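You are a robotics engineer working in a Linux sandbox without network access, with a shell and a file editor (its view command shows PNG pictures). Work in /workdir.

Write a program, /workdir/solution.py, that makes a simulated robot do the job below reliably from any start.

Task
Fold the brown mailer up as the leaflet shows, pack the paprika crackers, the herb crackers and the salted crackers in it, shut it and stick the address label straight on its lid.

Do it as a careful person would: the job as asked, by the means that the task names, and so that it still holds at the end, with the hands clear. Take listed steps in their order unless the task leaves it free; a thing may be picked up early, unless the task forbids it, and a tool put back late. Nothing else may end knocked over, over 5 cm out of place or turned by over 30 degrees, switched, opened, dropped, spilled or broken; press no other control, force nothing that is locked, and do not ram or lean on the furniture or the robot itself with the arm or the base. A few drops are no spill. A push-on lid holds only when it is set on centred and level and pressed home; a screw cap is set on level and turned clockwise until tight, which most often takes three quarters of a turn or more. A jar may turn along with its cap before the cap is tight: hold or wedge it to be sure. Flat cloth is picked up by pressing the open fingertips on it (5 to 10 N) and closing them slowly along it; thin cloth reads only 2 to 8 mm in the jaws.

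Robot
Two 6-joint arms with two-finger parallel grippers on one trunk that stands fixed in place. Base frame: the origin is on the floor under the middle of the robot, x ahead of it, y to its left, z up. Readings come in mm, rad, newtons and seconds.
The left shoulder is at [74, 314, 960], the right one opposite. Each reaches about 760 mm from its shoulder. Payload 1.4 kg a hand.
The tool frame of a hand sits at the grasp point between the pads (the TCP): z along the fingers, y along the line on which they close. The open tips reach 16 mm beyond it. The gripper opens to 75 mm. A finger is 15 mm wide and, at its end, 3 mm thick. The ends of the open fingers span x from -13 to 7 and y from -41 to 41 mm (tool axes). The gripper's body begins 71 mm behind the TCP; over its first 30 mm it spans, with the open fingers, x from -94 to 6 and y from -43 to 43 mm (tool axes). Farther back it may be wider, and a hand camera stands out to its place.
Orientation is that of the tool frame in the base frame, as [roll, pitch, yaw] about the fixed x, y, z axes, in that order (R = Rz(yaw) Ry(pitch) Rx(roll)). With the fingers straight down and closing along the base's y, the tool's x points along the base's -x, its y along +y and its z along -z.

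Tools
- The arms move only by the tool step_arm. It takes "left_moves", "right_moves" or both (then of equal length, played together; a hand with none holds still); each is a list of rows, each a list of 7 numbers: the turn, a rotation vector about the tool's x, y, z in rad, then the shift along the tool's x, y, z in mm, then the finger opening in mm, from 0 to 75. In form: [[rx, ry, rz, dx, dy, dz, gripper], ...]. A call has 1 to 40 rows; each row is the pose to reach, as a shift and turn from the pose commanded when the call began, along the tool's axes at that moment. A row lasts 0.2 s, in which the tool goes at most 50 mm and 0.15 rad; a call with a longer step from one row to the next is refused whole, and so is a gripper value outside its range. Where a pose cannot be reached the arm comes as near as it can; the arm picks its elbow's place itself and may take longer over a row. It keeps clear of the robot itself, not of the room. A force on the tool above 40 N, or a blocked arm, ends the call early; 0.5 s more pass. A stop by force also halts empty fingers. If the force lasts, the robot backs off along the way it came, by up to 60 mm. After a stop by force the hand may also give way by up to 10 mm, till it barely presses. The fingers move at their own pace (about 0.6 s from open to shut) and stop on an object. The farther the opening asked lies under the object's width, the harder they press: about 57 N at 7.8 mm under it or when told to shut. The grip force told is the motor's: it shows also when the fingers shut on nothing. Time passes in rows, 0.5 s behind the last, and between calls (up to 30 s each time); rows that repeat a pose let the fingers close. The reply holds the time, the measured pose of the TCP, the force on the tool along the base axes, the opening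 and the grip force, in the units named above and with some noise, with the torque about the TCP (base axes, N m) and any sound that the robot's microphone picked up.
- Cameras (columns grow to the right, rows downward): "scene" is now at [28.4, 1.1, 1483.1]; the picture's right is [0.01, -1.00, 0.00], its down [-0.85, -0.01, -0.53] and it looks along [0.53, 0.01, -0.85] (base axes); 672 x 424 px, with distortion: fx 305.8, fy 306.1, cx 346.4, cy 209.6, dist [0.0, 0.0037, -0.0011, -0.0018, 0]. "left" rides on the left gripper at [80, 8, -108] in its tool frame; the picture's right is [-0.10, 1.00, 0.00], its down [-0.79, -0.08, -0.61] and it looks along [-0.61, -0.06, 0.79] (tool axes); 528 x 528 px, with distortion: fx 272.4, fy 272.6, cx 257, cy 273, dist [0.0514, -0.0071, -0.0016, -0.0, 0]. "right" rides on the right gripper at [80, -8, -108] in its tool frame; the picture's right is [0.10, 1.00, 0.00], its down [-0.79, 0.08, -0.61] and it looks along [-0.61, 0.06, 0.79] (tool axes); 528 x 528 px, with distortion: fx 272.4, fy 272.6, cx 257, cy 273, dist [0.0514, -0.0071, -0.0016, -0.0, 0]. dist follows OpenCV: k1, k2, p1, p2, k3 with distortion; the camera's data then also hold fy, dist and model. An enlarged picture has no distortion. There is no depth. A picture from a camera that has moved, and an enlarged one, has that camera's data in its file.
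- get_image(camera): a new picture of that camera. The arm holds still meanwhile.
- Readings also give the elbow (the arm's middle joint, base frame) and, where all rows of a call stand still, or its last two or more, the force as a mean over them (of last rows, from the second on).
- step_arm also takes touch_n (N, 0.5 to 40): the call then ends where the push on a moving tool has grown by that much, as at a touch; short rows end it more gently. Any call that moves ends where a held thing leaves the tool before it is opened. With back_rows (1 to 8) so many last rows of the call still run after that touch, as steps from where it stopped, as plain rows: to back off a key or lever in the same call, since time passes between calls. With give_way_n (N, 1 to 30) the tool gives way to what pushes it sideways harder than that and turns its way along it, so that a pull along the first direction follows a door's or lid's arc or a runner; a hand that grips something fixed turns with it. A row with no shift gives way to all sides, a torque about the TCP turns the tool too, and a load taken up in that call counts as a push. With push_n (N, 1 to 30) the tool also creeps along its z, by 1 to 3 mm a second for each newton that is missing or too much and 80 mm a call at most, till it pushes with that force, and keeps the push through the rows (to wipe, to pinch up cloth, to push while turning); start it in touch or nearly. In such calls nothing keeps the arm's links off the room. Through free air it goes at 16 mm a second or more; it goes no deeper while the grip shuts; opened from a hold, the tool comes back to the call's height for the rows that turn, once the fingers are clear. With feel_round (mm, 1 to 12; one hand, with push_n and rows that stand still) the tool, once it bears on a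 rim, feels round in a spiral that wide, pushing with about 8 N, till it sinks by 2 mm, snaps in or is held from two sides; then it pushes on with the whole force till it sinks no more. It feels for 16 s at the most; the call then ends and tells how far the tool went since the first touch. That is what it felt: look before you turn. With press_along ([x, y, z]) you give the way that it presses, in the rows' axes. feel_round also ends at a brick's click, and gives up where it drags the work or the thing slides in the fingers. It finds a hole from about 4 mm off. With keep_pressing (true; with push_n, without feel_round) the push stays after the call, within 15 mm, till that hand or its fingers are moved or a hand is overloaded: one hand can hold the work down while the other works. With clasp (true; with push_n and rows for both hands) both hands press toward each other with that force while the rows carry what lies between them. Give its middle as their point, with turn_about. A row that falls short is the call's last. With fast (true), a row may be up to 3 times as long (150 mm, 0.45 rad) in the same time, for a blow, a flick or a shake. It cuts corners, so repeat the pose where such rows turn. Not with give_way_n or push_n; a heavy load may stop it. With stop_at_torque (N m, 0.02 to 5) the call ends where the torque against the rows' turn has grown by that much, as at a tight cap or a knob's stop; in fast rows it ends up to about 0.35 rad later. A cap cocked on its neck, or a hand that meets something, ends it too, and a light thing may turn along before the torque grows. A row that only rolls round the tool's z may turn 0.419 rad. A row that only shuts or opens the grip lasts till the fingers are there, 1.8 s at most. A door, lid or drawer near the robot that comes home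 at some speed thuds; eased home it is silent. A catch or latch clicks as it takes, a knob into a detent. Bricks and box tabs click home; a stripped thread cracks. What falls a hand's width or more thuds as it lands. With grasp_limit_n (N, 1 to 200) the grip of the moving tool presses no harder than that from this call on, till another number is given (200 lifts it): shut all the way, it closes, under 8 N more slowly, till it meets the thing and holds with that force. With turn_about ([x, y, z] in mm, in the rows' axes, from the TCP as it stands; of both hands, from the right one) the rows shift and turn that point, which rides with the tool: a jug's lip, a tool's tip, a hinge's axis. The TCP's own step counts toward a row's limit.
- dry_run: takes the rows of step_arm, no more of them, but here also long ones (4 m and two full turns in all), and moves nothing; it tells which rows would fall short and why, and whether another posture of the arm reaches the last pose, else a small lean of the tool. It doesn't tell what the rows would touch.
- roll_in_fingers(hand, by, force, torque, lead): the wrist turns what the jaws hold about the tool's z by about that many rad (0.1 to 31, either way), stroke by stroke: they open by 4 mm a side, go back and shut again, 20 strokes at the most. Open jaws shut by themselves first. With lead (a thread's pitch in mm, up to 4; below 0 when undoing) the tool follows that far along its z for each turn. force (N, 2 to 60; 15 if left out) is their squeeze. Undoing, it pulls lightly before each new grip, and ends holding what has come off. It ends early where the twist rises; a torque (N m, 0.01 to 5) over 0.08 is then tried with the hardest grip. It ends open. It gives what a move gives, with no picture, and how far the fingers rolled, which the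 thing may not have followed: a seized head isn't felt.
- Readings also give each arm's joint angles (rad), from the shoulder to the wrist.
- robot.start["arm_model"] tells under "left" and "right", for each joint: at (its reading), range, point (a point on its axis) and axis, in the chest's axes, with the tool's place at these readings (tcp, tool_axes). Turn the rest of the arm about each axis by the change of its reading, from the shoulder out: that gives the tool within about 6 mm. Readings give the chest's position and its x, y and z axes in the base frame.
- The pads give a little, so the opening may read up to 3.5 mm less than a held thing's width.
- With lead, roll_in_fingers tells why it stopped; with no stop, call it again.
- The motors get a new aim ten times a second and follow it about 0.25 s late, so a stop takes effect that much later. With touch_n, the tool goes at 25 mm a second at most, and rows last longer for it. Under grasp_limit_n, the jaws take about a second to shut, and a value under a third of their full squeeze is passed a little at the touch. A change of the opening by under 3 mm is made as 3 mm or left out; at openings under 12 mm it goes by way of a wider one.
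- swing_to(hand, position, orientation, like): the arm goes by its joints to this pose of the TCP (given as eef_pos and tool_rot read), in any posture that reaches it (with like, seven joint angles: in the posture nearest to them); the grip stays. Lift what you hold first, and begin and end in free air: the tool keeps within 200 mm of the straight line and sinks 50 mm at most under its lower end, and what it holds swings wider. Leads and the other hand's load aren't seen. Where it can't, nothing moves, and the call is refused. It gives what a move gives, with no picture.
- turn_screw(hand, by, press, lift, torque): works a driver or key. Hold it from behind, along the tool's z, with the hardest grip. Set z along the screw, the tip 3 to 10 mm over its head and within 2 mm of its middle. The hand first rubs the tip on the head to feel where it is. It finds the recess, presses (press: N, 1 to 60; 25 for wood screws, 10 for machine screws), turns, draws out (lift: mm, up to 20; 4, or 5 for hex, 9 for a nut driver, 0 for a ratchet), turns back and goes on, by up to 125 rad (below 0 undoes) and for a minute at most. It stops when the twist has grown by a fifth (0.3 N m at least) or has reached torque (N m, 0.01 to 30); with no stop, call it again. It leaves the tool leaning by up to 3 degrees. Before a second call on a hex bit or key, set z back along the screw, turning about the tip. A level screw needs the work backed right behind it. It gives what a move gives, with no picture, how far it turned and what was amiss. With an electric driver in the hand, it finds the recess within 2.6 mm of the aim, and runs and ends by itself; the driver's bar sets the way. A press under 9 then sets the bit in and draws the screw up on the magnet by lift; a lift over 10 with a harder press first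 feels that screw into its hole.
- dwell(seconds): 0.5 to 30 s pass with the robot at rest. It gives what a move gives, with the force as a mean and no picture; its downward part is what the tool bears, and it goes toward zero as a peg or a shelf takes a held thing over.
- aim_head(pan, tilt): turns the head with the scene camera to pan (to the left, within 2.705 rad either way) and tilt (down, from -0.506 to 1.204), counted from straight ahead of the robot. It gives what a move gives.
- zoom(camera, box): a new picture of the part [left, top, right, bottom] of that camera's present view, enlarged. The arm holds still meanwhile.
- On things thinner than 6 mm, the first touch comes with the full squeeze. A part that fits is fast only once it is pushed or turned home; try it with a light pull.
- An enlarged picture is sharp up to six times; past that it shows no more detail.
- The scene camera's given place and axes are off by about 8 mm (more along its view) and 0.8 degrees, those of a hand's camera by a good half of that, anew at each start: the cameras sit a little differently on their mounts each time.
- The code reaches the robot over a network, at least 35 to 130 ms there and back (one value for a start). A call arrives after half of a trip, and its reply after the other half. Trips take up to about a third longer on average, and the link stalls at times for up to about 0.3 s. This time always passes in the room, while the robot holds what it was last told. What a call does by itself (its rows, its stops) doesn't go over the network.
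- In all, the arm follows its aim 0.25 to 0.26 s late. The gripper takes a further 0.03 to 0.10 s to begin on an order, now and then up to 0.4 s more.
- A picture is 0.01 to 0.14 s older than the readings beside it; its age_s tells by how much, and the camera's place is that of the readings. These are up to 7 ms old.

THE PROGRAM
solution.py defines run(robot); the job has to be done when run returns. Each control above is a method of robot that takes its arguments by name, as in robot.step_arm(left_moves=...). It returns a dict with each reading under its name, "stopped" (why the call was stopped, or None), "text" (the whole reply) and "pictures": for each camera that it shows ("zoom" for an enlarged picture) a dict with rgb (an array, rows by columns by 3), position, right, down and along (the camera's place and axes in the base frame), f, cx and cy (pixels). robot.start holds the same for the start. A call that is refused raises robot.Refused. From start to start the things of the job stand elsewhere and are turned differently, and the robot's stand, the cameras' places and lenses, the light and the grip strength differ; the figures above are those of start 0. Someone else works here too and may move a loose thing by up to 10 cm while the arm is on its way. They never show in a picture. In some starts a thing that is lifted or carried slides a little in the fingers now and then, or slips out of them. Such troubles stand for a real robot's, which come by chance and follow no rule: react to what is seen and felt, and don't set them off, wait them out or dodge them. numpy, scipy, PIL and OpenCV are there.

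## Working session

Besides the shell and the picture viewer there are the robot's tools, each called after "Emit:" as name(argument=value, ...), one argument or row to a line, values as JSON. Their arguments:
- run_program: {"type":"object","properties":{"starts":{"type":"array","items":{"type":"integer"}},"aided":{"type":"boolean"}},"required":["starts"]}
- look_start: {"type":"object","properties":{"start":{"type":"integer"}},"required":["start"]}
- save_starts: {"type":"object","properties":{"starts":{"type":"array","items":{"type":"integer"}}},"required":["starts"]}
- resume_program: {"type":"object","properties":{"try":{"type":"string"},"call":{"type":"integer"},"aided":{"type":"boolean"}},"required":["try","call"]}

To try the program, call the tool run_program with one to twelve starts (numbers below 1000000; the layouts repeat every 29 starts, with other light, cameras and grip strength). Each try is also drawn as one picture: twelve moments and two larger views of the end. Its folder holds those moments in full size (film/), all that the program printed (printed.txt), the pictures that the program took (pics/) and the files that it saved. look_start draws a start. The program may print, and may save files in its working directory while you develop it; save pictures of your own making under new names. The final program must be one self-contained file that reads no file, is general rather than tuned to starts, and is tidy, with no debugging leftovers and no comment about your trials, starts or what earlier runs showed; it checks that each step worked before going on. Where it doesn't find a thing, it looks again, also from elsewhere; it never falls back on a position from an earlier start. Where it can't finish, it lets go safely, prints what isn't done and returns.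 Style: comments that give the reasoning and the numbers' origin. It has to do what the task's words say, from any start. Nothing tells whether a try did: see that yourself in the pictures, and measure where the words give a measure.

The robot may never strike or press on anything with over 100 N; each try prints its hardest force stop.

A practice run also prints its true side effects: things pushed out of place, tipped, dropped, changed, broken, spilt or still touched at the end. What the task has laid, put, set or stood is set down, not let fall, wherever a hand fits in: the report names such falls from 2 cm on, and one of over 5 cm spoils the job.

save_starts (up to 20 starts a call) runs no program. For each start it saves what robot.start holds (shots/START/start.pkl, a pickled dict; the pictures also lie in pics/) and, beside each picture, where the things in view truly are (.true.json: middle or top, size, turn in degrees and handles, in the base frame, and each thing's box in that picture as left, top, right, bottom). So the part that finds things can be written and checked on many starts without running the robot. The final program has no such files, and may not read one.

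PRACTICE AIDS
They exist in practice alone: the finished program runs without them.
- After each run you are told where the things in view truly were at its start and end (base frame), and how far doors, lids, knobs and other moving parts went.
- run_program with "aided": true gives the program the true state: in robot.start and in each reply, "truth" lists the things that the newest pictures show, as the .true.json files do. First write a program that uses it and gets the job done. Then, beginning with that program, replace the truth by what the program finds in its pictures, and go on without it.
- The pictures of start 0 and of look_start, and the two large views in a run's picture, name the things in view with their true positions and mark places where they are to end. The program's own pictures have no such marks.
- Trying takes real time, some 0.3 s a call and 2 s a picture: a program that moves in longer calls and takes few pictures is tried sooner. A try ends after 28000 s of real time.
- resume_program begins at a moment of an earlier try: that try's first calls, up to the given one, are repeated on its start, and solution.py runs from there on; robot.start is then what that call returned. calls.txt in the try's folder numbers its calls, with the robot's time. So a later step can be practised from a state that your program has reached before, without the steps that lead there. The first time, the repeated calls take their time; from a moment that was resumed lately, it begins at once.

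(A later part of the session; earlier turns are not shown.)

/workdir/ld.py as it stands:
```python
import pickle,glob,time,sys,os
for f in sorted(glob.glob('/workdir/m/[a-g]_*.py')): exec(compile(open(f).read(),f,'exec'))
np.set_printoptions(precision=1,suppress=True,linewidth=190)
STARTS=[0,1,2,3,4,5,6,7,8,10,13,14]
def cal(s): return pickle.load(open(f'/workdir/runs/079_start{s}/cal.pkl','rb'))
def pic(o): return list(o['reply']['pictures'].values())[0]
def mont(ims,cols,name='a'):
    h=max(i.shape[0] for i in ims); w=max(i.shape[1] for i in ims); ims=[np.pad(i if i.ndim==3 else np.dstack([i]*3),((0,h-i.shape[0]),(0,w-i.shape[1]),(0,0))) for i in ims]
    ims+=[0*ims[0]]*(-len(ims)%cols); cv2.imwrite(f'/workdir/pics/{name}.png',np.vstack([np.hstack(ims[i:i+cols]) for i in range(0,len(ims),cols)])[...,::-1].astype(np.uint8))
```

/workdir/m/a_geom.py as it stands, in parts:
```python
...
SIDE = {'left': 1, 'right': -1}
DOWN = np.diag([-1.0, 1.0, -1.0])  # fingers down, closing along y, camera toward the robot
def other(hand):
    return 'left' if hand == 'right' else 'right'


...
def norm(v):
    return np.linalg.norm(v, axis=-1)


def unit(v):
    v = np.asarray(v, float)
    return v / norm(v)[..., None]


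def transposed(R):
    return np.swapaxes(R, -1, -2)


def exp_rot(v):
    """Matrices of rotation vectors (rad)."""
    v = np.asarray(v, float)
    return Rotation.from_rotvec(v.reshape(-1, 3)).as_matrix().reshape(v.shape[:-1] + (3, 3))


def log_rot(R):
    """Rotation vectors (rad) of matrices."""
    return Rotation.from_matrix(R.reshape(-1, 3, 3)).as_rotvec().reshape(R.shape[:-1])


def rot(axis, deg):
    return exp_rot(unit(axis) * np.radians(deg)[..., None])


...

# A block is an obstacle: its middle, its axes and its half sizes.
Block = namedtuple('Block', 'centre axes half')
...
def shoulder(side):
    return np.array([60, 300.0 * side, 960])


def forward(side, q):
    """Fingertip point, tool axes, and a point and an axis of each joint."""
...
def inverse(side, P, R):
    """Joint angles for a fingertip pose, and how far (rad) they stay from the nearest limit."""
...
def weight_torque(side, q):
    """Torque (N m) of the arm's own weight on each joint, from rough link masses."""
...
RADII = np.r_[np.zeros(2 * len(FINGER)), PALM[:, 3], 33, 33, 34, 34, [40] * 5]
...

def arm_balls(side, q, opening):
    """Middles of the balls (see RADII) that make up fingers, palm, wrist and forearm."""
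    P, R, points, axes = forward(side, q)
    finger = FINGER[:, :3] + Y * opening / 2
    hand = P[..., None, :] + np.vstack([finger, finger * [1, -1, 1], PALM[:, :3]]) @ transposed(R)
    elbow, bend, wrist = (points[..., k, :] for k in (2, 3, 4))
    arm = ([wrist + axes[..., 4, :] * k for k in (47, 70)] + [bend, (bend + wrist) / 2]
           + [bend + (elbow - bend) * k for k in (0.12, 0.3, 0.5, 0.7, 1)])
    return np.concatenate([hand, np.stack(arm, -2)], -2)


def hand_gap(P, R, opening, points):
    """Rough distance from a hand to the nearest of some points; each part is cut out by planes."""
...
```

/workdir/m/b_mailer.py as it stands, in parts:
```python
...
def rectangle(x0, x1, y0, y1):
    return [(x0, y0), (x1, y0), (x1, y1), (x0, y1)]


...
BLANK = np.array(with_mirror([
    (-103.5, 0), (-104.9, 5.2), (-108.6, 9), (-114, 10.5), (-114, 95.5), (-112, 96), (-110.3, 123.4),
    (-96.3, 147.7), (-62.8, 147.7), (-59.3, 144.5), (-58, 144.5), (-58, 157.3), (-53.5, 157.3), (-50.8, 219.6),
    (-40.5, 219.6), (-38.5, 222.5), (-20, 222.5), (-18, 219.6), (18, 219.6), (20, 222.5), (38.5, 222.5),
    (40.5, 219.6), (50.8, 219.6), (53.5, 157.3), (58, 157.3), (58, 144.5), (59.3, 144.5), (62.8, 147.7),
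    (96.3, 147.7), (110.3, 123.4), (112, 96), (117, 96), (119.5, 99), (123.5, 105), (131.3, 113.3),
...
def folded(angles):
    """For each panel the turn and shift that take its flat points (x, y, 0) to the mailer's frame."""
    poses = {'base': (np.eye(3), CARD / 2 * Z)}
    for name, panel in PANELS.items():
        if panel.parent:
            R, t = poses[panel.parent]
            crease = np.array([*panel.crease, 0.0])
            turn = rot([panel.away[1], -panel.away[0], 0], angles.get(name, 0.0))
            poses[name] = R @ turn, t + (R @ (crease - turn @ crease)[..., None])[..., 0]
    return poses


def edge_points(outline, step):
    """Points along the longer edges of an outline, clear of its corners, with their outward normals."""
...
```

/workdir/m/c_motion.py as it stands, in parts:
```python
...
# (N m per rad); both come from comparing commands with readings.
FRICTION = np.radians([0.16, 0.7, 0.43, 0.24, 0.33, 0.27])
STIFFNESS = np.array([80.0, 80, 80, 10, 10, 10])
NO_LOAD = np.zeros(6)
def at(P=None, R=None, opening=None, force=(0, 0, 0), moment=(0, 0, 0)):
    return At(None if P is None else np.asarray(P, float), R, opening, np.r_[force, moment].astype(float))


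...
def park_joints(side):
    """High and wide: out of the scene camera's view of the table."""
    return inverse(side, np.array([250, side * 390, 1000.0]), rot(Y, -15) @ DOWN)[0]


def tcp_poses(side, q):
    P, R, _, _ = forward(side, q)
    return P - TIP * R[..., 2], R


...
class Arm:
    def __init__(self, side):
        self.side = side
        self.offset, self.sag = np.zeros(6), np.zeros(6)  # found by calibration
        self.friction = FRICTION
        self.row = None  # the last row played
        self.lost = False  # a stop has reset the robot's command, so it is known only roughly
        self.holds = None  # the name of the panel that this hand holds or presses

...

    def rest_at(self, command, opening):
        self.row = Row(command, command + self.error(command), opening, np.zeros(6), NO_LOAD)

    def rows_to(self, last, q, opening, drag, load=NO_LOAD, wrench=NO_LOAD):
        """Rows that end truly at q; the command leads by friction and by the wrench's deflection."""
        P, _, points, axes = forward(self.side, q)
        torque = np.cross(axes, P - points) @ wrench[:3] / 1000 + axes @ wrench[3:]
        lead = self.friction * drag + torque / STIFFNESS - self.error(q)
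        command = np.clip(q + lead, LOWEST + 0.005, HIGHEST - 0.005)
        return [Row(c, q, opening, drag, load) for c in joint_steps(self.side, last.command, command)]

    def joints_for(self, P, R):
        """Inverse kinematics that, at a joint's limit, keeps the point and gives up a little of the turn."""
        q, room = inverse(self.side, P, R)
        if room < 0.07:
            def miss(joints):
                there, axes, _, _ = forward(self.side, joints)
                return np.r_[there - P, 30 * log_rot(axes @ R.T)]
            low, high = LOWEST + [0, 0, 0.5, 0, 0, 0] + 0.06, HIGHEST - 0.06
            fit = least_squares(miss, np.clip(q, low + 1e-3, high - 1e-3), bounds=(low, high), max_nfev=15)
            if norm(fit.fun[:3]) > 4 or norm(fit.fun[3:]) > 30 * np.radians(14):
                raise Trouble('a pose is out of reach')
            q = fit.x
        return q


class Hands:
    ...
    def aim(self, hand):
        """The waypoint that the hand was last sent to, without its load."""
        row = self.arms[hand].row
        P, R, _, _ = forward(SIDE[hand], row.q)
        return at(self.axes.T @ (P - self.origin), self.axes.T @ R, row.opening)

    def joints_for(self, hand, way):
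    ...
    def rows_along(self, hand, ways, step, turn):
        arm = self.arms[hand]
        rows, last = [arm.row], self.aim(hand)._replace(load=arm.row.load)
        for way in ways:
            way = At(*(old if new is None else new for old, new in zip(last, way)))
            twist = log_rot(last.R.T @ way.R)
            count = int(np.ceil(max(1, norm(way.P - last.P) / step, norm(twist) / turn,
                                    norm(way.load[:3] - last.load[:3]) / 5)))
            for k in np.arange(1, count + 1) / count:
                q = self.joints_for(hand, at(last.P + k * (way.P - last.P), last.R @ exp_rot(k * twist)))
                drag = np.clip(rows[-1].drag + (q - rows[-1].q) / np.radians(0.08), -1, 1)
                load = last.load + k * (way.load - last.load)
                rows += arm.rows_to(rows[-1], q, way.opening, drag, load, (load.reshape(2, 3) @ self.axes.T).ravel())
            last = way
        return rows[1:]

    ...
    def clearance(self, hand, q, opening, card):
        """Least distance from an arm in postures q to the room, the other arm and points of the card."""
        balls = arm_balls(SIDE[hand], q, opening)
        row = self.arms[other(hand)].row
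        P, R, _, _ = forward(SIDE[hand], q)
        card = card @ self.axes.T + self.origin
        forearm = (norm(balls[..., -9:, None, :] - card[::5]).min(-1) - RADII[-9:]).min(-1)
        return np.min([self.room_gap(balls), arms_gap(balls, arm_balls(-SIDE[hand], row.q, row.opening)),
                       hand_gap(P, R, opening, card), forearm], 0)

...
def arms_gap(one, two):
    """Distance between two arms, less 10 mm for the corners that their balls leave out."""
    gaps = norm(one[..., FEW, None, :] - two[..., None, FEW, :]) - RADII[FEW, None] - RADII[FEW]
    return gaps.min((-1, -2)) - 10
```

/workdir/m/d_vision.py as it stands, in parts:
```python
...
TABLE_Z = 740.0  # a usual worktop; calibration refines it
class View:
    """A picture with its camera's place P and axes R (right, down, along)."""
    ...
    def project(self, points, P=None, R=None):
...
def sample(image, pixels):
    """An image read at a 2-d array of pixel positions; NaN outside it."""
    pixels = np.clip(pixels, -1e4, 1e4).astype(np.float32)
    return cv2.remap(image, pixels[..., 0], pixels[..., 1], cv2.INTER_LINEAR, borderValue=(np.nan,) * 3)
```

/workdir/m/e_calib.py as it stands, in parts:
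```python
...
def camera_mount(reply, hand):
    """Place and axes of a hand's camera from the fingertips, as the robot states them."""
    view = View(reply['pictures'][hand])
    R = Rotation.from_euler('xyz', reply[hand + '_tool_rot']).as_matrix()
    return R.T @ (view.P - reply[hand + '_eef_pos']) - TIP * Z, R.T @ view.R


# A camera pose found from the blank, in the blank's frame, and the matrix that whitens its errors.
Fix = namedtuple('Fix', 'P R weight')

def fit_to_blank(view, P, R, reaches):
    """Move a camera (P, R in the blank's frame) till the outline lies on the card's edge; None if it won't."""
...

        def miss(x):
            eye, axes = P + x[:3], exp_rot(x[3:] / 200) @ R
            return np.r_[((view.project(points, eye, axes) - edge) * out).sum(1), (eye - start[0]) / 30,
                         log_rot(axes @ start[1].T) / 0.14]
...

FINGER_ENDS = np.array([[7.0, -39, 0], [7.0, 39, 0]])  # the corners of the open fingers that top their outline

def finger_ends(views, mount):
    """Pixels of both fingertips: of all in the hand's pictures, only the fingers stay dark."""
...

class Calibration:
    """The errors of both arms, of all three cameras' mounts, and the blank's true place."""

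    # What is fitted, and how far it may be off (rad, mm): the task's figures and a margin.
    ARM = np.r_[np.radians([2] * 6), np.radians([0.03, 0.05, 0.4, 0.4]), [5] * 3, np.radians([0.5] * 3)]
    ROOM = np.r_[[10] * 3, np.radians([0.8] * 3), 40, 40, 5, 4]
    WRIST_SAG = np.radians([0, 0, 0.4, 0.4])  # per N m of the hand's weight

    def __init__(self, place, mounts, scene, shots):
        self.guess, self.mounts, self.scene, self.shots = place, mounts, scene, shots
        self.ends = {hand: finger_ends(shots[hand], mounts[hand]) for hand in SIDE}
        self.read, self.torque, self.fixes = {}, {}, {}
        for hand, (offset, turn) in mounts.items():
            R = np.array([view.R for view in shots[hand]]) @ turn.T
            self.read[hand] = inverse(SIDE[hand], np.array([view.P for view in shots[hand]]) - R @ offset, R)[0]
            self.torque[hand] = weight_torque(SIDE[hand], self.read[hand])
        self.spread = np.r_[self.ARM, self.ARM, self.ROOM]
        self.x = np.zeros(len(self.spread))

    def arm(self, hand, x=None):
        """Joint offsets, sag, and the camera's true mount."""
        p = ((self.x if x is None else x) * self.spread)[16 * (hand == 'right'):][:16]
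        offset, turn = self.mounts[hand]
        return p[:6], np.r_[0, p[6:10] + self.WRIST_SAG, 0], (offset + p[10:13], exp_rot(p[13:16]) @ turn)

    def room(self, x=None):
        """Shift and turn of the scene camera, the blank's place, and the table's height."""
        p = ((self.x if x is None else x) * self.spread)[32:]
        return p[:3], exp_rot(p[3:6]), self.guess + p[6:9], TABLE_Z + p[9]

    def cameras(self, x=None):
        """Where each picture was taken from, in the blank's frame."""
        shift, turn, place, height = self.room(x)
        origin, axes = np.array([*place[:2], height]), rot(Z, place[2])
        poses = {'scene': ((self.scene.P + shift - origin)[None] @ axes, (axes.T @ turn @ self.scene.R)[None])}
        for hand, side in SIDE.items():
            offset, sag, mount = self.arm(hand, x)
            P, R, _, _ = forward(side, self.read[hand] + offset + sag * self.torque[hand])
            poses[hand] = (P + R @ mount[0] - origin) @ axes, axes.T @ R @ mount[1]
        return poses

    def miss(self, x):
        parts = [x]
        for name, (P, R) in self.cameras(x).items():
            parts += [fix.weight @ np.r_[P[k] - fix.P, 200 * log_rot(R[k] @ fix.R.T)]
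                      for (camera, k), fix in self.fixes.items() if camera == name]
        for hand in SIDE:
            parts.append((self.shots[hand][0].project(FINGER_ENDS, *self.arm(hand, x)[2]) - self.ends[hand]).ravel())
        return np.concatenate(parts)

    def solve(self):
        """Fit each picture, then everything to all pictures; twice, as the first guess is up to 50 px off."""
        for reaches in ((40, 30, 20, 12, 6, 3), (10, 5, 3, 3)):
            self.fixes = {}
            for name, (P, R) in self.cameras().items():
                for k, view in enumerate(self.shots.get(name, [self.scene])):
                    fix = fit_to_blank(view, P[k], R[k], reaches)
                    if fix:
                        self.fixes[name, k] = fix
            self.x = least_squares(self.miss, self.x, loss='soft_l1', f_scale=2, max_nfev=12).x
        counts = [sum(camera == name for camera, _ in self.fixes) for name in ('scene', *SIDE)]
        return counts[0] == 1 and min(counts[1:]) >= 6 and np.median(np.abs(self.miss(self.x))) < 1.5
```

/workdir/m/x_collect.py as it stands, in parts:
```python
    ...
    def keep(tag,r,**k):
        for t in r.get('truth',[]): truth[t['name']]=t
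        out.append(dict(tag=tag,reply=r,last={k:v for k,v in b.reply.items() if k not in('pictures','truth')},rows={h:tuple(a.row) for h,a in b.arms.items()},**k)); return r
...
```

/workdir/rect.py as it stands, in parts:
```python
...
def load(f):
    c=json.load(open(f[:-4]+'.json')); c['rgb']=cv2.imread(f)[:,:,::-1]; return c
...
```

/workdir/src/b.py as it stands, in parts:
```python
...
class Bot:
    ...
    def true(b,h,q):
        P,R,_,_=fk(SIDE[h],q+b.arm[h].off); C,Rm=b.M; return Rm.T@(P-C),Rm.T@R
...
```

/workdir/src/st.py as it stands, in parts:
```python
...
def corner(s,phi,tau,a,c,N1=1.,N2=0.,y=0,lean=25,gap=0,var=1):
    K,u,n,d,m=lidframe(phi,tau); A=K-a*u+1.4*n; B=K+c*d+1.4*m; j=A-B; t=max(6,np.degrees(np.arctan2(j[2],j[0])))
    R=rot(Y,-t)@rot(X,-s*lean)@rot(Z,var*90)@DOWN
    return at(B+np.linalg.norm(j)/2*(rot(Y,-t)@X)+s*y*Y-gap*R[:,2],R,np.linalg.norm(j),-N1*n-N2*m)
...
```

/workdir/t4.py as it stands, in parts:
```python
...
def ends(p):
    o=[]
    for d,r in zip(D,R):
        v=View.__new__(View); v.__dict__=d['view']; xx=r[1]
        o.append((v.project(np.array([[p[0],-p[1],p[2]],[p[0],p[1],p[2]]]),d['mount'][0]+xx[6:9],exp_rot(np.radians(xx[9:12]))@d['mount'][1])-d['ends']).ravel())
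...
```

```bash
cd /workdir/m && python3 - <<'E'
s=open('a_geom.py').read()
s=s.replace('''# A block is an obstacle''','''def apply(R, v):
    return (R @ v[..., None])[..., 0]


def newton_step(misses, size, scale):
    """One Gauss-Newton step on `misses`, which takes a batch of steps. Misses far beyond
    `scale` count for little. Returns the step, the misses left, and the normal matrix."""
    batch = misses(np.vstack([np.zeros(size), 0.01 * np.eye(size)]))
    slopes, step = (batch[1:] - batch[0]).T / 0.01, np.zeros(size)
    for _ in range(6):
        weighted = slopes.T / (1 + ((batch[0] + slopes @ step) / scale) ** 2)
        step = -np.linalg.solve(weighted @ slopes, weighted @ batch[0])
    return step, batch[0] + slopes @ step, weighted @ slopes


# A block is an obstacle''')
open('a_geom.py','w').write(s)
s=open('b_mailer.py').read()
s=s.replace("t + (R @ (crease - turn @ crease)[..., None])[..., 0]","t + apply(R, crease - turn @ crease)")
open('b_mailer.py','w').write(s)
s=open('c_motion.py').read()
s=s.replace("[0.16, 0.7, 0.43, 0.24, 0.33, 0.27]","[0.12, 0.71, 0.45, 0.33, 0.41, 0.28]")
s=s.replace("STIFFNESS =","BACKLASH = np.radians([0.11, 0.03, 0, 0, 0, 0.03])  # by this the true joint trails its reading as well\nSTIFFNESS =")
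s=s.replace("        self.friction = FRICTION\n","").replace("self.friction * drag","(FRICTION + BACKLASH) * drag")
open('c_motion.py','w').write(s)
s=open('e_calib.py').read()
a=s.index("        def miss(x):\n            eye"); b=s.index("FINGER_ENDS =")
s=s[:a]+'''        def misses(x):
            eye, axes = P + x[:, :3], exp_rot(x[:, 3:] / 200) @ R  # turns count as mm at 200 mm
            return np.c_[((view.project(points, eye[:, None], axes) - edge) * out).sum(-1), (eye - start[0]) / 30,
                         log_rot(axes @ start[1].T) / 0.14]
        step, left, normal = newton_step(misses, 6, max(0.6, reach / 4))
        P, R = P + step[:3], exp_rot(step[3:] / 200) @ R
    if np.mean(np.abs(left[:-6]) < 1.2) < 0.85:
        return None
    return Fix(P, R, np.linalg.inv(normal) * 0.8 ** 2)  # an edge point is good to 0.8 px


'''+s[b:]
s=s.replace("and the matrix that whitens its errors.\nFix = namedtuple('Fix', 'P R weight')","with its covariance.\nFix = namedtuple('Fix', 'P R covariance')")
s=s.replace("[[7.0, -39, 0], [7.0, 39, 0]]","[[5.5, -39.7, 0.7], [5.5, 39.7, 0.7]]")
s=s[:s.index("class Calibration")]+'''class Calibration:
    """The errors of both arms and of all three cameras' mounts, and the blank's true place."""

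    # How far each may be off (rad, mm). An arm: six joint offsets, the sag of four joints per N m,
    # its camera's shift and turn. The room: the scene camera's shift and turn, the blank, the table's height.
    ARM = np.r_[np.radians([0.9, 0.9, 0.9, 2, 2, 2, 0.02, 0.04, 0.15, 0.2]), [4] * 3, np.radians([0.3] * 3)]
    ROOM = np.r_[8, 8, 10, np.radians([0.55] * 3), 40, 40, 5, 1.5]
    SPREAD = np.r_[ARM, ARM, ROOM]
    USUAL_SAG = np.radians([0, 0.02, 0.02, 0.3, 0.1, 0])
    JITTER = np.radians([0.06, 0.08, 0.1, 0.2, 0.2, 0.15])  # play in the joints that no model explains

    def __init__(self, place, mounts, scene, shots, drags):
        self.guess, self.mounts, self.views = place, mounts, dict(shots, scene=[scene])
        self.ends = {hand: finger_ends(shots[hand], mounts[hand]) for hand in SIDE}
        self.read, self.torque, self.jitter = {}, {}, {'scene': np.zeros((1, 6, 6))}
        for hand, (offset, turn) in mounts.items():
            eye, R = np.array([v.P for v in shots[hand]]), np.array([v.R for v in shots[hand]]) @ turn.T
            q = inverse(SIDE[hand], eye - R @ offset, R)[0]
            self.read[hand], self.torque[hand] = q - BACKLASH * drags[hand], weight_torque(SIDE[hand], q)
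            _, _, points, axes = forward(SIDE[hand], q)
            moves = np.concatenate([np.cross(axes, eye[:, None] - points) @ rot(Z, place[2]),
                                    200 * axes @ rot(Z, place[2])], -1) * self.JITTER[:, None]
            self.jitter[hand] = transposed(moves) @ moves
        self.x = np.zeros(len(self.SPREAD))

    def arm(self, hand, x):
        """Joint offsets, sag, and the camera's true place and axes on the hand."""
        p = (x * self.SPREAD)[..., 16 * (hand == 'right'):]
        sag = self.USUAL_SAG + p[..., 6:10] @ np.eye(4, 6, 1)
        offset, turn = self.mounts[hand]
        return p[..., :6], sag, offset + p[..., 10:13], exp_rot(p[..., 13:16]) @ turn

    def room(self, x):
        """Shift and turn of the scene camera, the blank's place, and the table's height."""
        p = (x * self.SPREAD)[..., 32:]
        return p[..., :3], exp_rot(p[..., 3:6]), self.guess + p[..., 6:9], TABLE_Z + p[..., 9]

    def cameras(self, x):
        """Where each picture was taken from, in the blank's frame, for a batch of parameters."""
        shift, turn, place, height = self.room(x)
        origin, axes = np.c_[place[:, :2], height][:, None], rot(Z, place[:, 2])
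        scene = self.views['scene'][0]
        poses = {'scene': ((scene.P + shift)[:, None], (turn @ scene.R)[:, None])}
        for hand, side in SIDE.items():
            offset, sag, eye, turn = (part[:, None] for part in self.arm(hand, x))
            P, R, _, _ = forward(side, self.read[hand] + offset + sag * self.torque[hand])
            poses[hand] = P + apply(R, eye), R @ turn
        return {name: ((P - origin) @ axes, transposed(axes)[:, None] @ R) for name, (P, R) in poses.items()}

    def misses(self, x, fixes):
        """All that does not fit, each in units of its own spread."""
        poses, parts = self.cameras(x), [x]
        for (name, k), fix in fixes.items():
            P, R = poses[name]
            root = np.linalg.cholesky(fix.covariance + self.jitter[name][k] + 0.3 ** 2 * np.eye(6))
            parts.append(np.c_[P[:, k] - fix.P, 200 * log_rot(R[:, k] @ fix.R.T)] @ np.linalg.inv(root).T)
        for hand in SIDE:
            _, _, eye, turn = self.arm(hand, x)
            seen = self.views[hand][0].project(FINGER_ENDS, eye[:, None], turn)
            parts.append((seen - self.ends[hand]).reshape(-1, 4))
        return np.hstack(parts)

    def solve(self):
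        """Fit each picture, then everything to all pictures; twice, as the first guess is up to 50 px off."""
        for reaches in ((40, 30, 20, 12, 6, 3, 3), (10, 5, 3, 3)):
            fixes = {(name, k): fit_to_blank(view, P[0, k], R[0, k], reaches)
                     for name, (P, R) in self.cameras(self.x[None]).items() for k, view in enumerate(self.views[name])}
            fixes = {key: fix for key, fix in fixes.items() if fix}
            for scale in (30, 8, 4):
                step, left, _ = newton_step(lambda dx: self.misses(self.x + dx, fixes), len(self.x), scale)
                self.x = self.x + step
        counts = [sum(name == camera for name, _ in fixes) for camera in ('scene', *SIDE)]
        return counts[0] == 1 and min(counts[1:]) >= 6 and np.mean(np.abs(left) > 4) < 0.04


'''
open('e_calib.py','w').write(s)
E
cd /workdir; cat > t2.py <<'E'
exec(open('ld.py').read())
out={}
for s in (STARTS if len(sys.argv)<2 else map(int,sys.argv[1:])):
    d=cal(s); O=d['out']; m=d['truth']['brown mailer']; true=np.array([*m['centre'][:2],m['yaw']+90.]); t0=time.process_time()
    hs=[np.array(d['truth'][f'brown mailer {h} inner wall']['centre']) for h in SIDE]; dd=hs[0]-hs[1]; true[2]=np.degrees(np.arctan2(-dd[0],dd[1]))
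    c=Calibration(true+np.random.default_rng(s).normal(size=3)*[10,10,1],{h:camera_mount(O[0]['reply'],h) for h in SIDE},View(pic(O[2])),{h:[View(pic(o)) for o in O if o['tag']==h] for h in SIDE},{h:np.array([o['rows'][h][3] for o in O if o['tag']==h]) for h in SIDE})
    ms=c.misses; keep={}
    def spy(x,f): keep['f']=f; return ms(x,f)
    c.misses=spy; ok=c.solve(); sh,tu,pl,z=c.room(c.x); r=ms(c.x[None],keep['f'])[0]; out[s]=(sh,tu,pl,z,{h:c.arm(h,c.x) for h in SIDE},true)
    print(s,ok,len(keep['f']),'rms %.2f max %.1f'%(r[42:].std(),abs(r).max()),'err',pl-true,'z %.1f'%z,'cam',sh,np.degrees(log_rot(tu)),'t %.1f'%(time.process_time()-t0),'ends',r[-8:].std().round(1))
pickle.dump(out,open('cals.pkl','wb'))
E
python3 t2.py
```

```text
0 True 23 rms 0.66 max 2.6 err [-4.8  1.4  0.1] z 741.1 cam [11.9  0.2 -2.7] [-0.4 -0.3  0.5] t 2.1 ends 0.5
1 True 23 rms 1.06 max 4.0 err [-3.3 10.2  1.5] z 742.6 cam [-5.7  2.6 12. ] [ 0.5 -0.2  2.2] t 2.0 ends 0.8
2 True 23 rms 1.42 max 5.0 err [-13.4  -3.7   0.2] z 746.7 cam [-8.2 -9.  22. ] [0.  0.6 0.2] t 2.1 ends 0.7
3 True 23 rms 0.92 max 3.6 err [ 6.4 -1.2 -0. ] z 739.6 cam [15.2  2.8  7.8] [-0.2  0.1  0. ] t 2.1 ends 0.4
4 True 23 rms 1.01 max 4.3 err [-1.4  0.6  0.3] z 740.4 cam [-14.6   1.7   7.6] [0.1 1.  0.3] t 2.0 ends 0.9
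5 True 23 rms 1.00 max 3.8 err [ 2.2 12.2  1.7] z 740.9 cam [ 3.1  8.1 -2.7] [ 0.1 -0.   1.7] t 2.0 ends 0.6
6 True 23 rms 0.74 max 2.4 err [1.7 1.  0.3] z 740.6 cam [  6.1   6.9 -14. ] [0.6 0.3 1.2] t 2.1 ends 0.7
7 True 23 rms 1.17 max 4.6 err [-1.3 11.3  2. ] z 740.3 cam [-12.5   3.9   1.9] [-0.5  0.7  2. ] t 2.1 ends 0.3
8 True 23 rms 1.10 max 3.5 err [-9.1 -7.2 -0.9] z 745.3 cam [-6.5  9.2  2.9] [-0.3  0.1 -1.2] t 2.3 ends 1.0
10 True 23 rms 0.90 max 3.2 err [-3.5  3.5  0.5] z 741.2 cam [10.5 -3.  -4.4] [-0.3  0.7  0.4] t 1.6 ends 0.5
13 True 23 rms 0.91 max 3.1 err [3.  5.1 1.3] z 739.6 cam [-0.8 -1.5 16.5] [-1.1  0.7  1.7] t 1.7 ends 0.6
14 True 23 rms 0.91 max 3.2 err [-1.6 -2.9 -0.6] z 740.2 cam [-4.7 -0.  15.9] [-1.   0.1 -0.6] t 2.2 ends 0.5
```

```bash
cd /workdir; cat > t4.py <<'E'
exec(open('ld.py').read()); D=pickle.load(open('fixes.pkl','rb')); np.set_printoptions(precision=2)
JIT=np.radians([0.06, 0.08, 0.1, 0.2, 0.2, 0.15])
def fit(d,on):
    side=SIDE[d['h']]; FP,FR,FW=[np.array(x) for x in zip(*d['fix'])]; A=rot(Z,d['true'][2]); o=np.array([*d['true'][:2],740]); q0=d['q']-BACKLASH*d['drag']
    P,R,pts,ax=forward(side,q0); eye=P+R@d['mount'][0]; mv=np.concatenate([np.cross(ax,eye[:,None]-pts)@A,200*ax@A],-1)*JIT[:,None]
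    W=np.linalg.inv(np.linalg.cholesky(np.linalg.inv(transposed(FW)@FW)+transposed(mv)@mv))
    sd=np.r_[[1]*3,[2]*3,[4]*3,[.3]*3,.02,.04,.15,.2,np.array([5]*3)*('t' in on),np.array([1]*2)*('r' in on),np.array([3]*3)*('l' in on),np.array([1]*6)*('g' in on),np.array([.5]*4)*('s' in on)]
    v=View.__new__(View); v.__dict__=d['view']
    def res(x,raw=0):
        p=x*sd; q=q0+np.radians(p[:6]+(np.r_[0,p[12:16],0]+[0,.02,.02,.3,.1,0])*d['tq']+p[24:30]*(q0-q0.mean(0)))
        P,R,pts,ax=forward(side,q); 
        P=P+unit(pts[:,2]-pts[:,1])*p[21]+unit(pts[:,3]-pts[:,2])*p[22]+unit(pts[:,4]-pts[:,3])*p[23]
        for k,(j,a) in enumerate(((2,unit(pts[:,2]-pts[:,1])),(3,unit(pts[:,3]-pts[:,2])),(4,unit(pts[:,4]-pts[:,3])),(4,np.cross(ax[:,4],ax[:,5])))):
            T=exp_rot(a*np.radians(p[30+k])); P=pts[:,j]+apply(T,P-pts[:,j]); R=T@R
        T=exp_rot(np.radians([p[19],p[20],0])); P=(P-shoulder(side))@T.T+shoulder(side)+p[16:19]; R=T@R
        mP,mR=d['mount'][0]+p[6:9],exp_rot(np.radians(p[9:12]))@d['mount'][1]
        Pc=(P+R@mP-o)@A; w=log_rot(A.T@R@mR@transposed(FR))
        if raw: return np.c_[Pc-FP+np.cross(w,(P-o)@A-Pc),np.degrees(w)]
        return np.r_[apply(W,np.c_[Pc-FP,200*w]).ravel(),(v.project(FINGER_ENDS,mP,mR)-d['ends']).ravel(),x]
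    r=least_squares(res,np.zeros(len(sd))); return (r.fun**2).sum(),r.x*sd,res(r.x,1)
for on in ('','t','r','l','g','s','tr','tl','ts','trls'):
    R=[fit(d,on) for d in D]; x=np.array([r[1] for r in R]); print(on,'chi2',np.mean([r[0] for r in R]).round(),'rms',np.vstack([r[2] for r in R]).std(0),'sd',[round(a,2) for a in x[:,16:].std(0).tolist() if a],'mean',[round(a,2) for a in x[:,16:].mean(0).tolist() if a])
    if on=='tr': print(x[:,16:21].reshape(-1,10))
E
python3 t4.py
```

```text
 chi2 241.0 rms [1.35 1.78 1.5  0.35 0.36 0.28] sd [] mean []
t chi2 76.0 rms [0.7  0.63 1.16 0.22 0.16 0.19] sd [7.34, 2.45, 2.21] mean [2.76, 0.59, -1.31]
r chi2 209.0 rms [1.32 1.71 1.17 0.35 0.32 0.24] sd [0.3, 0.42] mean [-0.14, -0.68]
l chi2 181.0 rms [1.02 1.44 1.21 0.34 0.33 0.29] sd [2.09, 3.01, 1.55] mean [0.18, 0.76, 0.05]
g chi2 189.0 rms [1.11 1.26 1.29 0.35 0.34 0.32] sd [0.36, 0.63, 0.92, 0.51, 0.25, 0.05] mean [-0.05, 0.26, 0.31, 0.27, 0.15, 0.0]
s chi2 199.0 rms [1.53 1.94 1.59 0.25 0.2  0.19] sd [0.48, 0.23, 0.41, 0.13] mean [0.14, 0.0, 0.13, -0.12]
tr chi2 41.0 rms [0.63 0.61 0.51 0.14 0.12 0.13] sd [7.41, 2.69, 2.17, 0.19, 0.38] mean [3.0, 0.73, -1.69, -0.03, -0.76]
[[ 5.91  0.82 -1.62  0.12 -0.51  4.3  -1.38 -1.   -0.11 -0.23]
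 [13.42  3.99 -2.87  0.2  -0.76 -4.04 -3.36 -1.71 -0.08 -0.57]
 [14.79  7.12 -8.23 -0.24 -1.61 11.95 -1.57 -3.07 -0.47 -1.32]
 [-6.2   0.74 -0.18  0.14 -0.59 -5.8   1.07 -0.22  0.01 -0.91]
 [ 2.93  2.9   0.73  0.3  -0.97 -0.63 -2.16 -0.71 -0.09 -0.04]
 [10.51  0.22 -2.59 -0.16 -0.47 -8.76 -1.24  0.69 -0.3  -1.15]
 [-0.58  2.14 -0.45 -0.21 -0.57 -3.59 -2.06  0.32 -0.29 -0.43]
 [15.48  3.16 -1.82  0.06 -0.97 -5.94 -1.    0.71 -0.04 -0.96]
 [ 2.89  5.57 -2.93  0.06 -1.21 12.65  1.13 -7.14  0.18 -0.73]
 [ 6.44 -0.36 -2.15  0.19 -0.58  1.81 -1.97 -1.82 -0.14 -0.92]
 [ 6.23  1.85 -2.09  0.06 -1.02 -8.3   4.63  0.14  0.24 -0.17]
 [-0.22 -0.27 -0.28  0.03 -1.18  6.72 -2.41 -2.15 -0.06 -0.45]]
tl chi2 73.0 rms [0.66 0.62 1.17 0.22 0.16 0.19] sd [7.16, 2.56, 2.39, 0.84, 0.73, 1.16] mean [2.61, 0.63, -2.79, 0.54, -0.34, -0.58]
ts chi2 65.0 rms [0.73 0.7  1.26 0.2  0.14 0.13] sd [7.17, 2.28, 2.19, 0.24, 0.22, 0.1, 0.11] mean [2.52, 0.68, -1.33, -0.02, 0.01, -0.01, -0.13]
trls chi2 36.0 rms [0.59 0.56 0.52 0.13 0.11 0.11] sd [7.17, 2.94, 2.28, 0.25, 0.36, 0.71, 0.62, 1.01, 0.16, 0.06, 0.09, 0.1] mean [2.57, 0.85, -2.77, -0.03, -0.7, 0.58, 0.07, -0.59, -0.02, -0.01, -0.01, -0.06]
```

```bash
cd /workdir/m && python3 - <<'E'
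import re
s=open('a_geom.py').read()
s=s.replace('''def arm_balls(side, q, opening):
    """Middles of the balls (see RADII) that make up fingers, palm, wrist and forearm."""
    P, R, points, axes = forward(side, q)
''','''def arm_balls(side, q, opening):
    """Middles of the balls (see RADII) that make up fingers, palm, wrist and forearm."""
    P, R, points, axes = forward(side, q)
''')
open('a_geom.py','w').write(s)

s=open('c_motion.py').read()
s=s.replace('''        self.offset, self.sag = np.zeros(6), np.zeros(6)  # found by calibration
''','''        self.offset, self.sag, self.shift, self.tilt = np.zeros(6), np.zeros(6), np.zeros(3), np.eye(3)  # calibrated
''')
s=s.replace('''    def rest_at(self''','''    def to_room(self, points):
        """The arm's foot sits a little off its stated place."""
        return (points - shoulder(self.side)) @ self.tilt.T + shoulder(self.side) + self.shift

    def pose(self, q):
        P, R, _, _ = forward(self.side, q)
        return self.to_room(P), self.tilt @ R

    def balls(self, q, opening):
        return self.to_room(arm_balls(self.side, q, opening))

    def solve(self, P, R):
        foot = shoulder(self.side)
        return inverse(self.side, (P - self.shift - foot) @ self.tilt + foot, self.tilt.T @ R)

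    def rest_at(self''')
s=s.replace('''        q, room = inverse(self.side, P, R)
        if room < 0.07:''','''        q, room = self.solve(P, R)
        if room < 0.07:''')
s=s.replace("there, axes, _, _ = forward(self.side, joints)","there, axes = self.pose(joints)")
s=s.replace('''        row = self.arms[hand].row
        P, R, _, _ = forward(SIDE[hand], row.q)
        return at(self.axes.T @ (P - self.origin), self.axes.T @ R, row.opening)
''','''        arm = self.arms[hand]
        return self.waypoint(hand, arm.row.q, arm.row.opening)

    def waypoint(self, hand, q, opening):
        P, R = self.arms[hand].pose(q)
        return at(self.axes.T @ (P - self.origin), self.axes.T @ R, opening)
''')
s=s.replace('''        balls = arm_balls(SIDE[hand], q, opening)
        row = self.arms[other(hand)].row
        P, R, _, _ = forward(SIDE[hand], q)
        card = card @ self.axes.T + self.origin
''','''        arm, second = self.arms[hand], self.arms[other(hand)]
        balls, card = arm.balls(q, opening), card @ self.axes.T + self.origin
''')
s=s.replace('''arms_gap(balls, arm_balls(-SIDE[hand], row.q, row.opening)),
                       hand_gap(P, R, opening, card), forearm], 0)''','''arms_gap(balls, second.balls(second.row.q, second.row.opening)),
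                       hand_gap(*arm.pose(q), opening, card), forearm], 0)''')
open('c_motion.py','w').write(s)

s=open('e_calib.py').read()
s=s.replace('''    # How far each may be off (rad, mm). An arm: six joint offsets, the sag of four joints per N m,
    # its camera's shift and turn. The room: the scene camera's shift and turn, the blank, the table's height.
    ARM = np.r_[np.radians([0.9, 0.9, 0.9, 2, 2, 2, 0.02, 0.04, 0.15, 0.2]), [4] * 3, np.radians([0.3] * 3)]
''','''    # How far each may be off (rad, mm). An arm: six joint offsets, the sag of four joints per N m, shift
    # and tilt of its foot, shift and turn of its camera. The room: shift and turn of the scene camera,
    # the blank's place, the table's height.
    ARM = np.r_[np.radians([1, 1, 1, 2, 2, 2, 0.02, 0.04, 0.15, 0.2]), 8, 3, 3, np.radians([0.3, 0.8]),
                4, 4, 4, np.radians([0.3] * 3)]
''')
s=s.replace("40, 40, 5, 1.5]","40, 40, 5, 2]")
s=s.replace('''        """Joint offsets, sag, and the camera's true place and axes on the hand."""
        p = (x * self.SPREAD)[..., 16 * (hand == 'right'):]
''','''        """Joint offsets, sag, shift and tilt of the foot, and the camera's true place and axes on the hand."""
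        p = (x * self.SPREAD)[..., len(self.ARM) * (hand == 'right'):]
''')
s=s.replace("        return p[..., :6], sag, offset + p[..., 10:13], exp_rot(p[..., 13:16]) @ turn","""        return (p[..., :6], sag, p[..., 10:13], exp_rot(p[..., 13:15] @ np.eye(2, 3)),
                offset + p[..., 15:18], exp_rot(p[..., 18:21]) @ turn)""")
s=s.replace("[..., 32:]","[..., 2 * len(self.ARM):]")
s=s.replace('''            offset, sag, eye, turn = (part''','''            offset, sag, shift, tilt, eye, turn = (part''')
s=s.replace("            poses[hand] = P + apply(R, eye), R @ turn","            poses[hand] = apply(tilt, P + apply(R, eye) - shoulder(side)) + shoulder(side) + shift, tilt @ R @ turn")
s=s.replace("            _, _, eye, turn = self.arm(hand, x)","            eye, turn = self.arm(hand, x)[4:]")
s=s.replace("[0.06, 0.08, 0.1, 0.2, 0.2, 0.15]","[0.05, 0.05, 0.07, 0.12, 0.12, 0.1]")
open('e_calib.py','w').write(s)
E
cd /workdir; sed -i 's/r\[42:\]/r[52:]/' t2.py; python3 t2.py
python3 - <<'E'
exec(open('/workdir/ld.py').read())
# park search
rng=np.random.default_rng(0); q=rng.uniform([-.3,-1.2,-.5,.3,-.5,-1],[1.3,.5,1.2,1.4,.5,1],(60000,6))
B=arm_balls(1,q,75); eye=np.array([28,0,1483.]); k=(1483-740)/(1483-B[...,2]); pr=eye[:2]+(B[...,:2]-eye[:2])*k[...,None]; r=(RADII+8)*k
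hid=((pr[...,0]+r>300)&(pr[...,1]-r<600)).any(1); shelf=((B[...,0]+RADII>230)&(B[...,1]+RADII>380)&(B[...,2]+RADII>1235)).any(1); low=(B[...,2]-RADII).min(1)<905; wide=(B[...,1]+RADII).max(1)>500
w=inverse(1,np.array([380,60,800.]),rot(X,-30)@DOWN)[0]; ok=~(hid|shelf|low|wide); c=np.where(ok,norm(forward(1,q)[0]-[380,60,800])+60*np.abs(q-w).max(1),1e9)
for i in np.argsort(c)[:6]: print(np.degrees(q[i]),forward(1,q[i])[0],forward(1,q[i])[1][:,2],c[i])
print(np.degrees(w))
E
```

```text
0 True 23 rms 0.61 max 2.3 err [-8.9 -2.  -0.3] z 740.7 cam [ 7.9 -0.  -3.1] [-0.4 -0.3  0.1] t 2.1 ends 0.5
1 True 23 rms 0.71 max 2.7 err [-2.5 -1.3 -0.2] z 740.9 cam [-3.6  2.1 10.3] [ 0.5 -0.2  0.5] t 1.9 ends 0.7
2 True 23 rms 0.78 max 2.3 err [-10.6  -2.4  -0. ] z 742.4 cam [-5.7 -6.4 17.6] [ 0.   0.6 -0. ] t 1.9 ends 0.4
3 True 23 rms 0.73 max 2.5 err [ 1.7 -1.4 -0. ] z 739.9 cam [10.5  2.6  8.1] [-0.2  0.1  0. ] t 1.8 ends 0.4
4 True 23 rms 0.65 max 2.2 err [ 3.5 -1.8 -0.2] z 739.9 cam [-10.1   2.5   7. ] [ 0.1  1.  -0.2] t 1.8 ends 0.8
5 True 23 rms 0.67 max 2.3 err [-1.4  3.3  0.5] z 740.6 cam [ 2.1  7.9 -2.9] [ 0.1 -0.   0.5] t 2.0 ends 0.8
6 True 23 rms 0.60 max 1.8 err [ 0.7 -2.5 -0.2] z 740.3 cam [  4.3   7.6 -14.2] [0.6 0.3 0.6] t 2.0 ends 0.5
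7 True 23 rms 0.77 max 2.4 err [0.6 0.5 0.3] z 740.2 cam [-7.8  4.2  1.8] [-0.5  0.8  0.4] t 1.7 ends 0.4
8 True 23 rms 0.74 max 3.6 err [-6.  -3.8  0. ] z 742.3 cam [-4.5  7.  -0.2] [-0.3  0.1 -0.3] t 1.7 ends 0.5
10 True 23 rms 0.66 max 2.3 err [-7.6  1.7  0. ] z 741.1 cam [ 6.5 -2.7 -4.4] [-0.3  0.7 -0.1] t 1.9 ends 0.6
13 True 23 rms 0.73 max 2.8 err [ 1.5 -4.5 -0.2] z 740.2 cam [-0.3 -0.5 17. ] [-1.   0.7  0.3] t 1.8 ends 0.8
14 True 23 rms 0.72 max 2.1 err [-1.5  2.   0.1] z 740.3 cam [-3.4 -0.  16. ] [-1.   0.1  0. ] t 1.8 ends 0.4
[ 47.  -26.3  51.5  80.1  -4.7 -18. ] [110.  311.6 912.2] [-0.1 -0.2 -1. ] 458.23558391578695
[ 68.1 -57.   55.3  79.  -15.3 -18.8] [137.9 328.3 921.8] [ 0.3  0.1 -0.9] 477.70754541931103
[ 7.1 -2.3  0.3 50.9 14.8  7.2] [ 433.7  398.6 1076.5] [ 0.6  0.3 -0.7] 484.84237356182143
[ 65.7 -45.3  49.8  80.1 -14.2  -3.9] [128.5 335.9 933.4] [ 0.3 -0.  -1. ] 488.49303755020975
[  6.1 -10.   -3.4  70.3   4.8  30.2] [ 359.5  369.6 1101.7] [ 0.5  0.1 -0.8] 490.8493380591835
[  3.9 -10.4   6.4  45.1  10.6  25.1] [ 430.2  377.2 1102.1] [ 0.7  0.2 -0.6] 493.62652133355965
[-22.2  35.1  14.   28.6 -27.6 -25.3]
```

```bash
cd /workdir/m && python3 - <<'E'
s=open('c_motion.py').read()
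a=s.index('    """High and wide'); b=s.index('def tcp_poses')
s=s[:a]+'''    """High, and out of the scene camera's view of the table."""
    return np.radians([8 * side, -5, 0, 58, 12 * side, 0])


'''+s[b:]
open('c_motion.py','w').write(s)
E
cat >> d_vision.py <<'E'
class TopView:
    """An image of the scene camera's redrawn as seen from straight above, true at one height."""

    def __init__(self, view, image, height, middle=(520, 0), half=(380, 640), mm=3.0):
        self.corner, self.mm = np.subtract(middle[:2], half), mm
        x, y = np.mgrid[0:2 * half[0]:mm, 0:2 * half[1]:mm] + self.corner[:, None, None]
        self.x, self.y = x, y
        self.image = sample(image, view.project(np.dstack([x, y, np.full_like(x, height)])))

    def match(self, shapes, turns):
        """Where a pattern of (outline, value) shapes fits best: x, y and turn, and the correlation there."""
        image = np.nan_to_num(self.image, nan=np.nanmedian(self.image))
        best = (np.zeros(3), -1)
        for turn in turns:
            outlines = [np.array(outline) @ rot(Z, turn)[:2, :2].T / self.mm for outline, _ in shapes]
            low = np.vstack(outlines).min(0) - 8
            pattern = np.zeros((np.vstack(outlines).max(0) + 8 - low).astype(int), np.float32)
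            for outline, (_, value) in zip(outlines, shapes):
                cv2.fillPoly(pattern, [np.round((outline - low)[:, ::-1] * 16).astype(np.int32)], value, shift=4)
            _, score, _, spot = cv2.minMaxLoc(cv2.matchTemplate(image, pattern, cv2.TM_CCOEFF_NORMED))
            if score > best[1]:
                best = np.r_[self.corner + (spot[::-1] - low) * self.mm, turn], score
        return best


def centred(length, width):
    return np.array(rectangle(-length / 2, length / 2, -width / 2, width / 2))


def find_blank(view, table_z):
    logs = view.logs()
    top = TopView(view, np.clip(logs[..., 0] - logs[..., 2], 0, 1), table_z, mm=4.0)
    place, score = top.match([(BLANK, 1)], range(-45, 46, 3))
    return place if score > 0.5 else None


def find_table_edge(view, table_z):
    """The table top is the first thing, going outward, that is nearly as bright as its middle."""
    top = TopView(view, view.logs(0.5).min(-1), table_z, (450, 0), (270, 330), 1.0)
    profile = np.nanpercentile(top.image, 75, axis=1)
    rise = profile[8:] - profile[:-8]
    flat_behind = np.array([profile[k + 8:k + 60].min() for k in range(len(rise))]) > np.median(profile[-200:]) - 0.2
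    return top.x[np.argmax(np.where(flat_behind, rise, -1)) + 4, 0]


TRAY = np.array([260.0, 170, 22])  # as high as the boxes on it
FEEDER = np.array([118.0, 120, 75])
FEEDER_BEHIND = 43.0  # from the label's middle to the feeder's
LABEL = np.array([80.0, 60])
CRACKERS = np.array([74.0, 42, 18])


def darkness(view):
    """1 for black and for strong colours, 0 for the table and the card."""
    weakest = view.logs().min(-1)
    return np.clip((np.percentile(weakest, 90) - weakest - 0.9) / 0.4, 0, 1).astype(np.float32)


def find_tray(view, table_z, edge_x):
    top = TopView(view, darkness(view), table_z + 10, mm=4.0)
    top.image[top.x < edge_x + 10] = 0
    place, score = top.match([(centred(*TRAY[:2]), 1)], range(-90, 90, 4))
    return place if score > 0.5 else None


def find_feeder(view, table_z, edge_x):
    """The place of the white label that sticks out of the black feeder, to some millimetres."""
    top = TopView(view, darkness(view), table_z + FEEDER[2])
    top.image[top.x < edge_x + 10] = 0
    place, score = top.match([(centred(*FEEDER[:2]) + [FEEDER_BEHIND, 0], 1), (centred(*LABEL), 0)], range(-40, 41, 4))
    return place if score > 0.4 else None


def fit_rectangle(view, image, place, size, height, reach=10):
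    """Move a level rectangle till its sides lie where the image falls off outward; and the share that do."""
    rim, out = edge_points(centred(*size), 4)
    for reach in (reach, 5, 2.5):
        steps = np.arange(-reach - 1, reach + 1.01, 0.25)
        line = (rim[:, None] + steps[:, None] * out[:, None]) @ rot(Z, place[2]).T + [*place[:2], height]
        values = np.nan_to_num(sample(image, view.project(line)))
        fall = values[:, :-8] - values[:, 8:]
        found = fall.max(1) > 0.4 * np.percentile(fall.max(1), 75)
        offset = steps[4:-4][fall.argmax(1)][found]
        slopes = np.c_[out[:, :2], np.radians(np.cross(rim, out)[:, 2])][found]
        step, left, _ = newton_step(lambda x: np.c_[x @ slopes.T - offset, x * 0.01], 3, reach / 5)
        place = place + np.r_[rot(Z, place[2])[:2, :2] @ step[:2], step[2]]
    return place, np.sum(np.abs(left[:-3]) < 1) / len(rim)


def cracker_colour(view, name):
    """How strongly each pixel shows this box's colour; the brown card stays under 0.1."""
    red, green, blue = np.moveaxis(np.log(np.exp(view.logs()) + 12), -1, 0)  # the 12 calms the dark tray's noise
    return {'paprika': red - green - 0.6 * np.maximum(green - blue, 0) - 0.15,
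            'herb': green - np.maximum(red, blue), 'salted': blue - red}[name].astype(np.float32)


def find_crackers(view, name, top_z, edge_x, **area):
    """Place and turn (of the long side) of a box that lies flat with its top at top_z; None if there is none."""
    top = TopView(view, cracker_colour(view, name), top_z, mm=1.0, **area)
    mask = ((top.image > 0.25) & (top.x > edge_x)).astype(np.uint8)
    mask = cv2.morphologyEx(cv2.morphologyEx(mask, cv2.MORPH_OPEN, np.ones((2, 2))), cv2.MORPH_CLOSE, np.ones((9, 9)))
    blobs = [cv2.convexHull(c) for c in cv2.findContours(mask, cv2.RETR_EXTERNAL, cv2.CHAIN_APPROX_NONE)[0]]
    blobs = [blob for blob in blobs if 0.5 < cv2.contourArea(blob) / CRACKERS[0] / CRACKERS[1] < 1.9]
    if not blobs:
        return None
    hull = max(blobs, key=cv2.contourArea)[:, 0, ::-1] + top.corner - 0.5
    # The sides that face the camera widen the blob, so its two far edges place the box.
    toward = (view.P[:2] - hull.mean(0)) * CRACKERS[2] / (view.P[2] - top_z)
    best = None
    for turn in np.arange(-90, 90, 1.0):
        axes = rot(Z, turn)[:2, :2]
        local, side = hull @ axes, toward @ axes
        excess = np.ptp(local, axis=0) - CRACKERS[:2]
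        misfit = np.abs(excess - np.clip(excess, 0, np.abs(side))).sum() + 0.3 * excess.sum()
        middle = np.where(side < 0, local.max(0) - CRACKERS[:2] / 2, local.min(0) + CRACKERS[:2] / 2)
        if best is None or misfit < best[0]:
            best = misfit, np.r_[axes @ middle, turn]
    return best[1]


E
cd /workdir; cat > t5.py <<'E'
exec(open('ld.py').read()); C=pickle.load(open('cals.pkl','rb'))
for s in STARTS:
    d=cal(s); O=d['out']; T=d['truth']; sh,tu,pl,z,_,true=C[s]
    def V(k): v=View(pic(O[k])); v.P=v.P+sh; v.R=tu@v.R; return v
    def err(p,name,dy=90):
        if p is None: return None
        t=T[name]; q=rot(Z,true[2]-pl[2])[:2,:2]@(p[:2]-pl[:2])+true[:2]; return np.r_[q-t['centre'][:2],(p[2]+true[2]-pl[2]-t['yaw']-dy+90)%180-90].round().astype(int)
    t0=time.process_time(); b=find_blank(View(pic(O[1])),740); e=find_table_edge(V(1),z); tr=find_tray(V(1),z,e); f=find_feeder(V(1),z,e); v=V(3); l,sc=fit_rectangle(v,v.logs().mean(-1),f,LABEL,z+75)
    o=[err(find_crackers(V(k),n,z+22,e),n+' crackers',0) for k in (1,4) for n in ('paprika','herb','salted')]
    print(s,(b-true).round(),'edge %.0f'%(e+true[0]-pl[0]),'tray',err(tr,'order tray'),'feed',err(f,'address label'),err(l,'address label'),'%.2f'%sc,*o,'%.1f'%(time.process_time()-t0))
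E
python3 t5.py
```

```text
0 [  8.  14. -10.] edge 333 tray [256 138 -88] feed [175  44 -40] [176  68  -9] 0.08 [ 3  1 -1] None [ 3  3 -2] [ 1  1 -1] [-1  0  0] [1 1 0] 2.1
1 [ 10. -18.   3.] edge 286 tray [ 226 -656   88] feed [151 213 -36] [151 213 -36] 0.00 [4 4 0] [-2 -4  0] [3 3 0] [1 2 0] [0 0 0] [0 1 0] 1.7
2 [ 2.  5. -2.] edge 337 tray [  97 -273  -81] feed [ 75 208 -34] [ 75 208 -34] 0.00 [5 4 0] None [4 3 1] [2 1 0] [0 1 1] [1 1 0] 1.6
3 [-11.   1.  -1.] edge 286 tray [ 162 -282  -90] feed [183 889 -39] [183 889 -39] 0.00 [4 3 0] [-1  0  0] [ 4  2 -1] [2 2 0] [1 1 0] [1 1 0] 1.8
4 [38. -7.  2.] edge 284 tray [258 -25 -83] feed [152 213 -43] [152 213 -43] 0.00 [5 6 0] None [6 6 0] [1 3 0] [1 2 0] [1 3 0] 1.7
5 [  0. -14.   0.] edge 508 tray [311 135  25] feed [180  40 -40] [180  40 -40] 0.00 None None None None None None 1.7
6 [ 21. -19.  -3.] edge 335 tray [ 215 -694  -90] feed [213 750 -34] [213 750 -34] 0.00 [ 5  4 -1] None [3 3 0] [1 2 0] [0 1 0] [1 1 0] 2.0
7 [ 53.  11. -10.] edge 284 tray [ 128 -723   10] feed [ 237 1008  -35] [ 237 1008  -35] 0.00 [8 3 0] None [5 1 0] [2 0 0] [1 0 1] [ 0 -1  0] 1.8
8 [ 2. -4. -0.] edge 235 tray [166 214  17] feed [201  45 -40] [201  45 -40] 0.00 [ 3  1 -1] None [ 2  1 -1] [ 2  1 -1] [ 1  0 -1] [ 1  1 -1] 1.5
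10 [1. 7. 2.] edge 235 tray [286 108  90] feed [183  39 -48] [183  39 -48] 0.00 [4 4 0] None [1 2 1] [1 2 0] [0 1 0] [0 1 0] 1.7
13 [19. -0.  6.] edge 335 tray [255  82 -87] feed [145 912 -42] [145 912 -42] 0.00 [4 5 0] None [4 4 0] [1 2 0] [0 2 0] [0 2 1] 2.0
14 [ 7. 14. -2.] edge 336 tray [ 153 -719  -72] feed [175  96 -39] [165 115 -11] 0.06 [6 3 1] [ 1 -2 -1] [9 6 0] [2 2 0] [1 2 0] [2 2 0] 1.7
```

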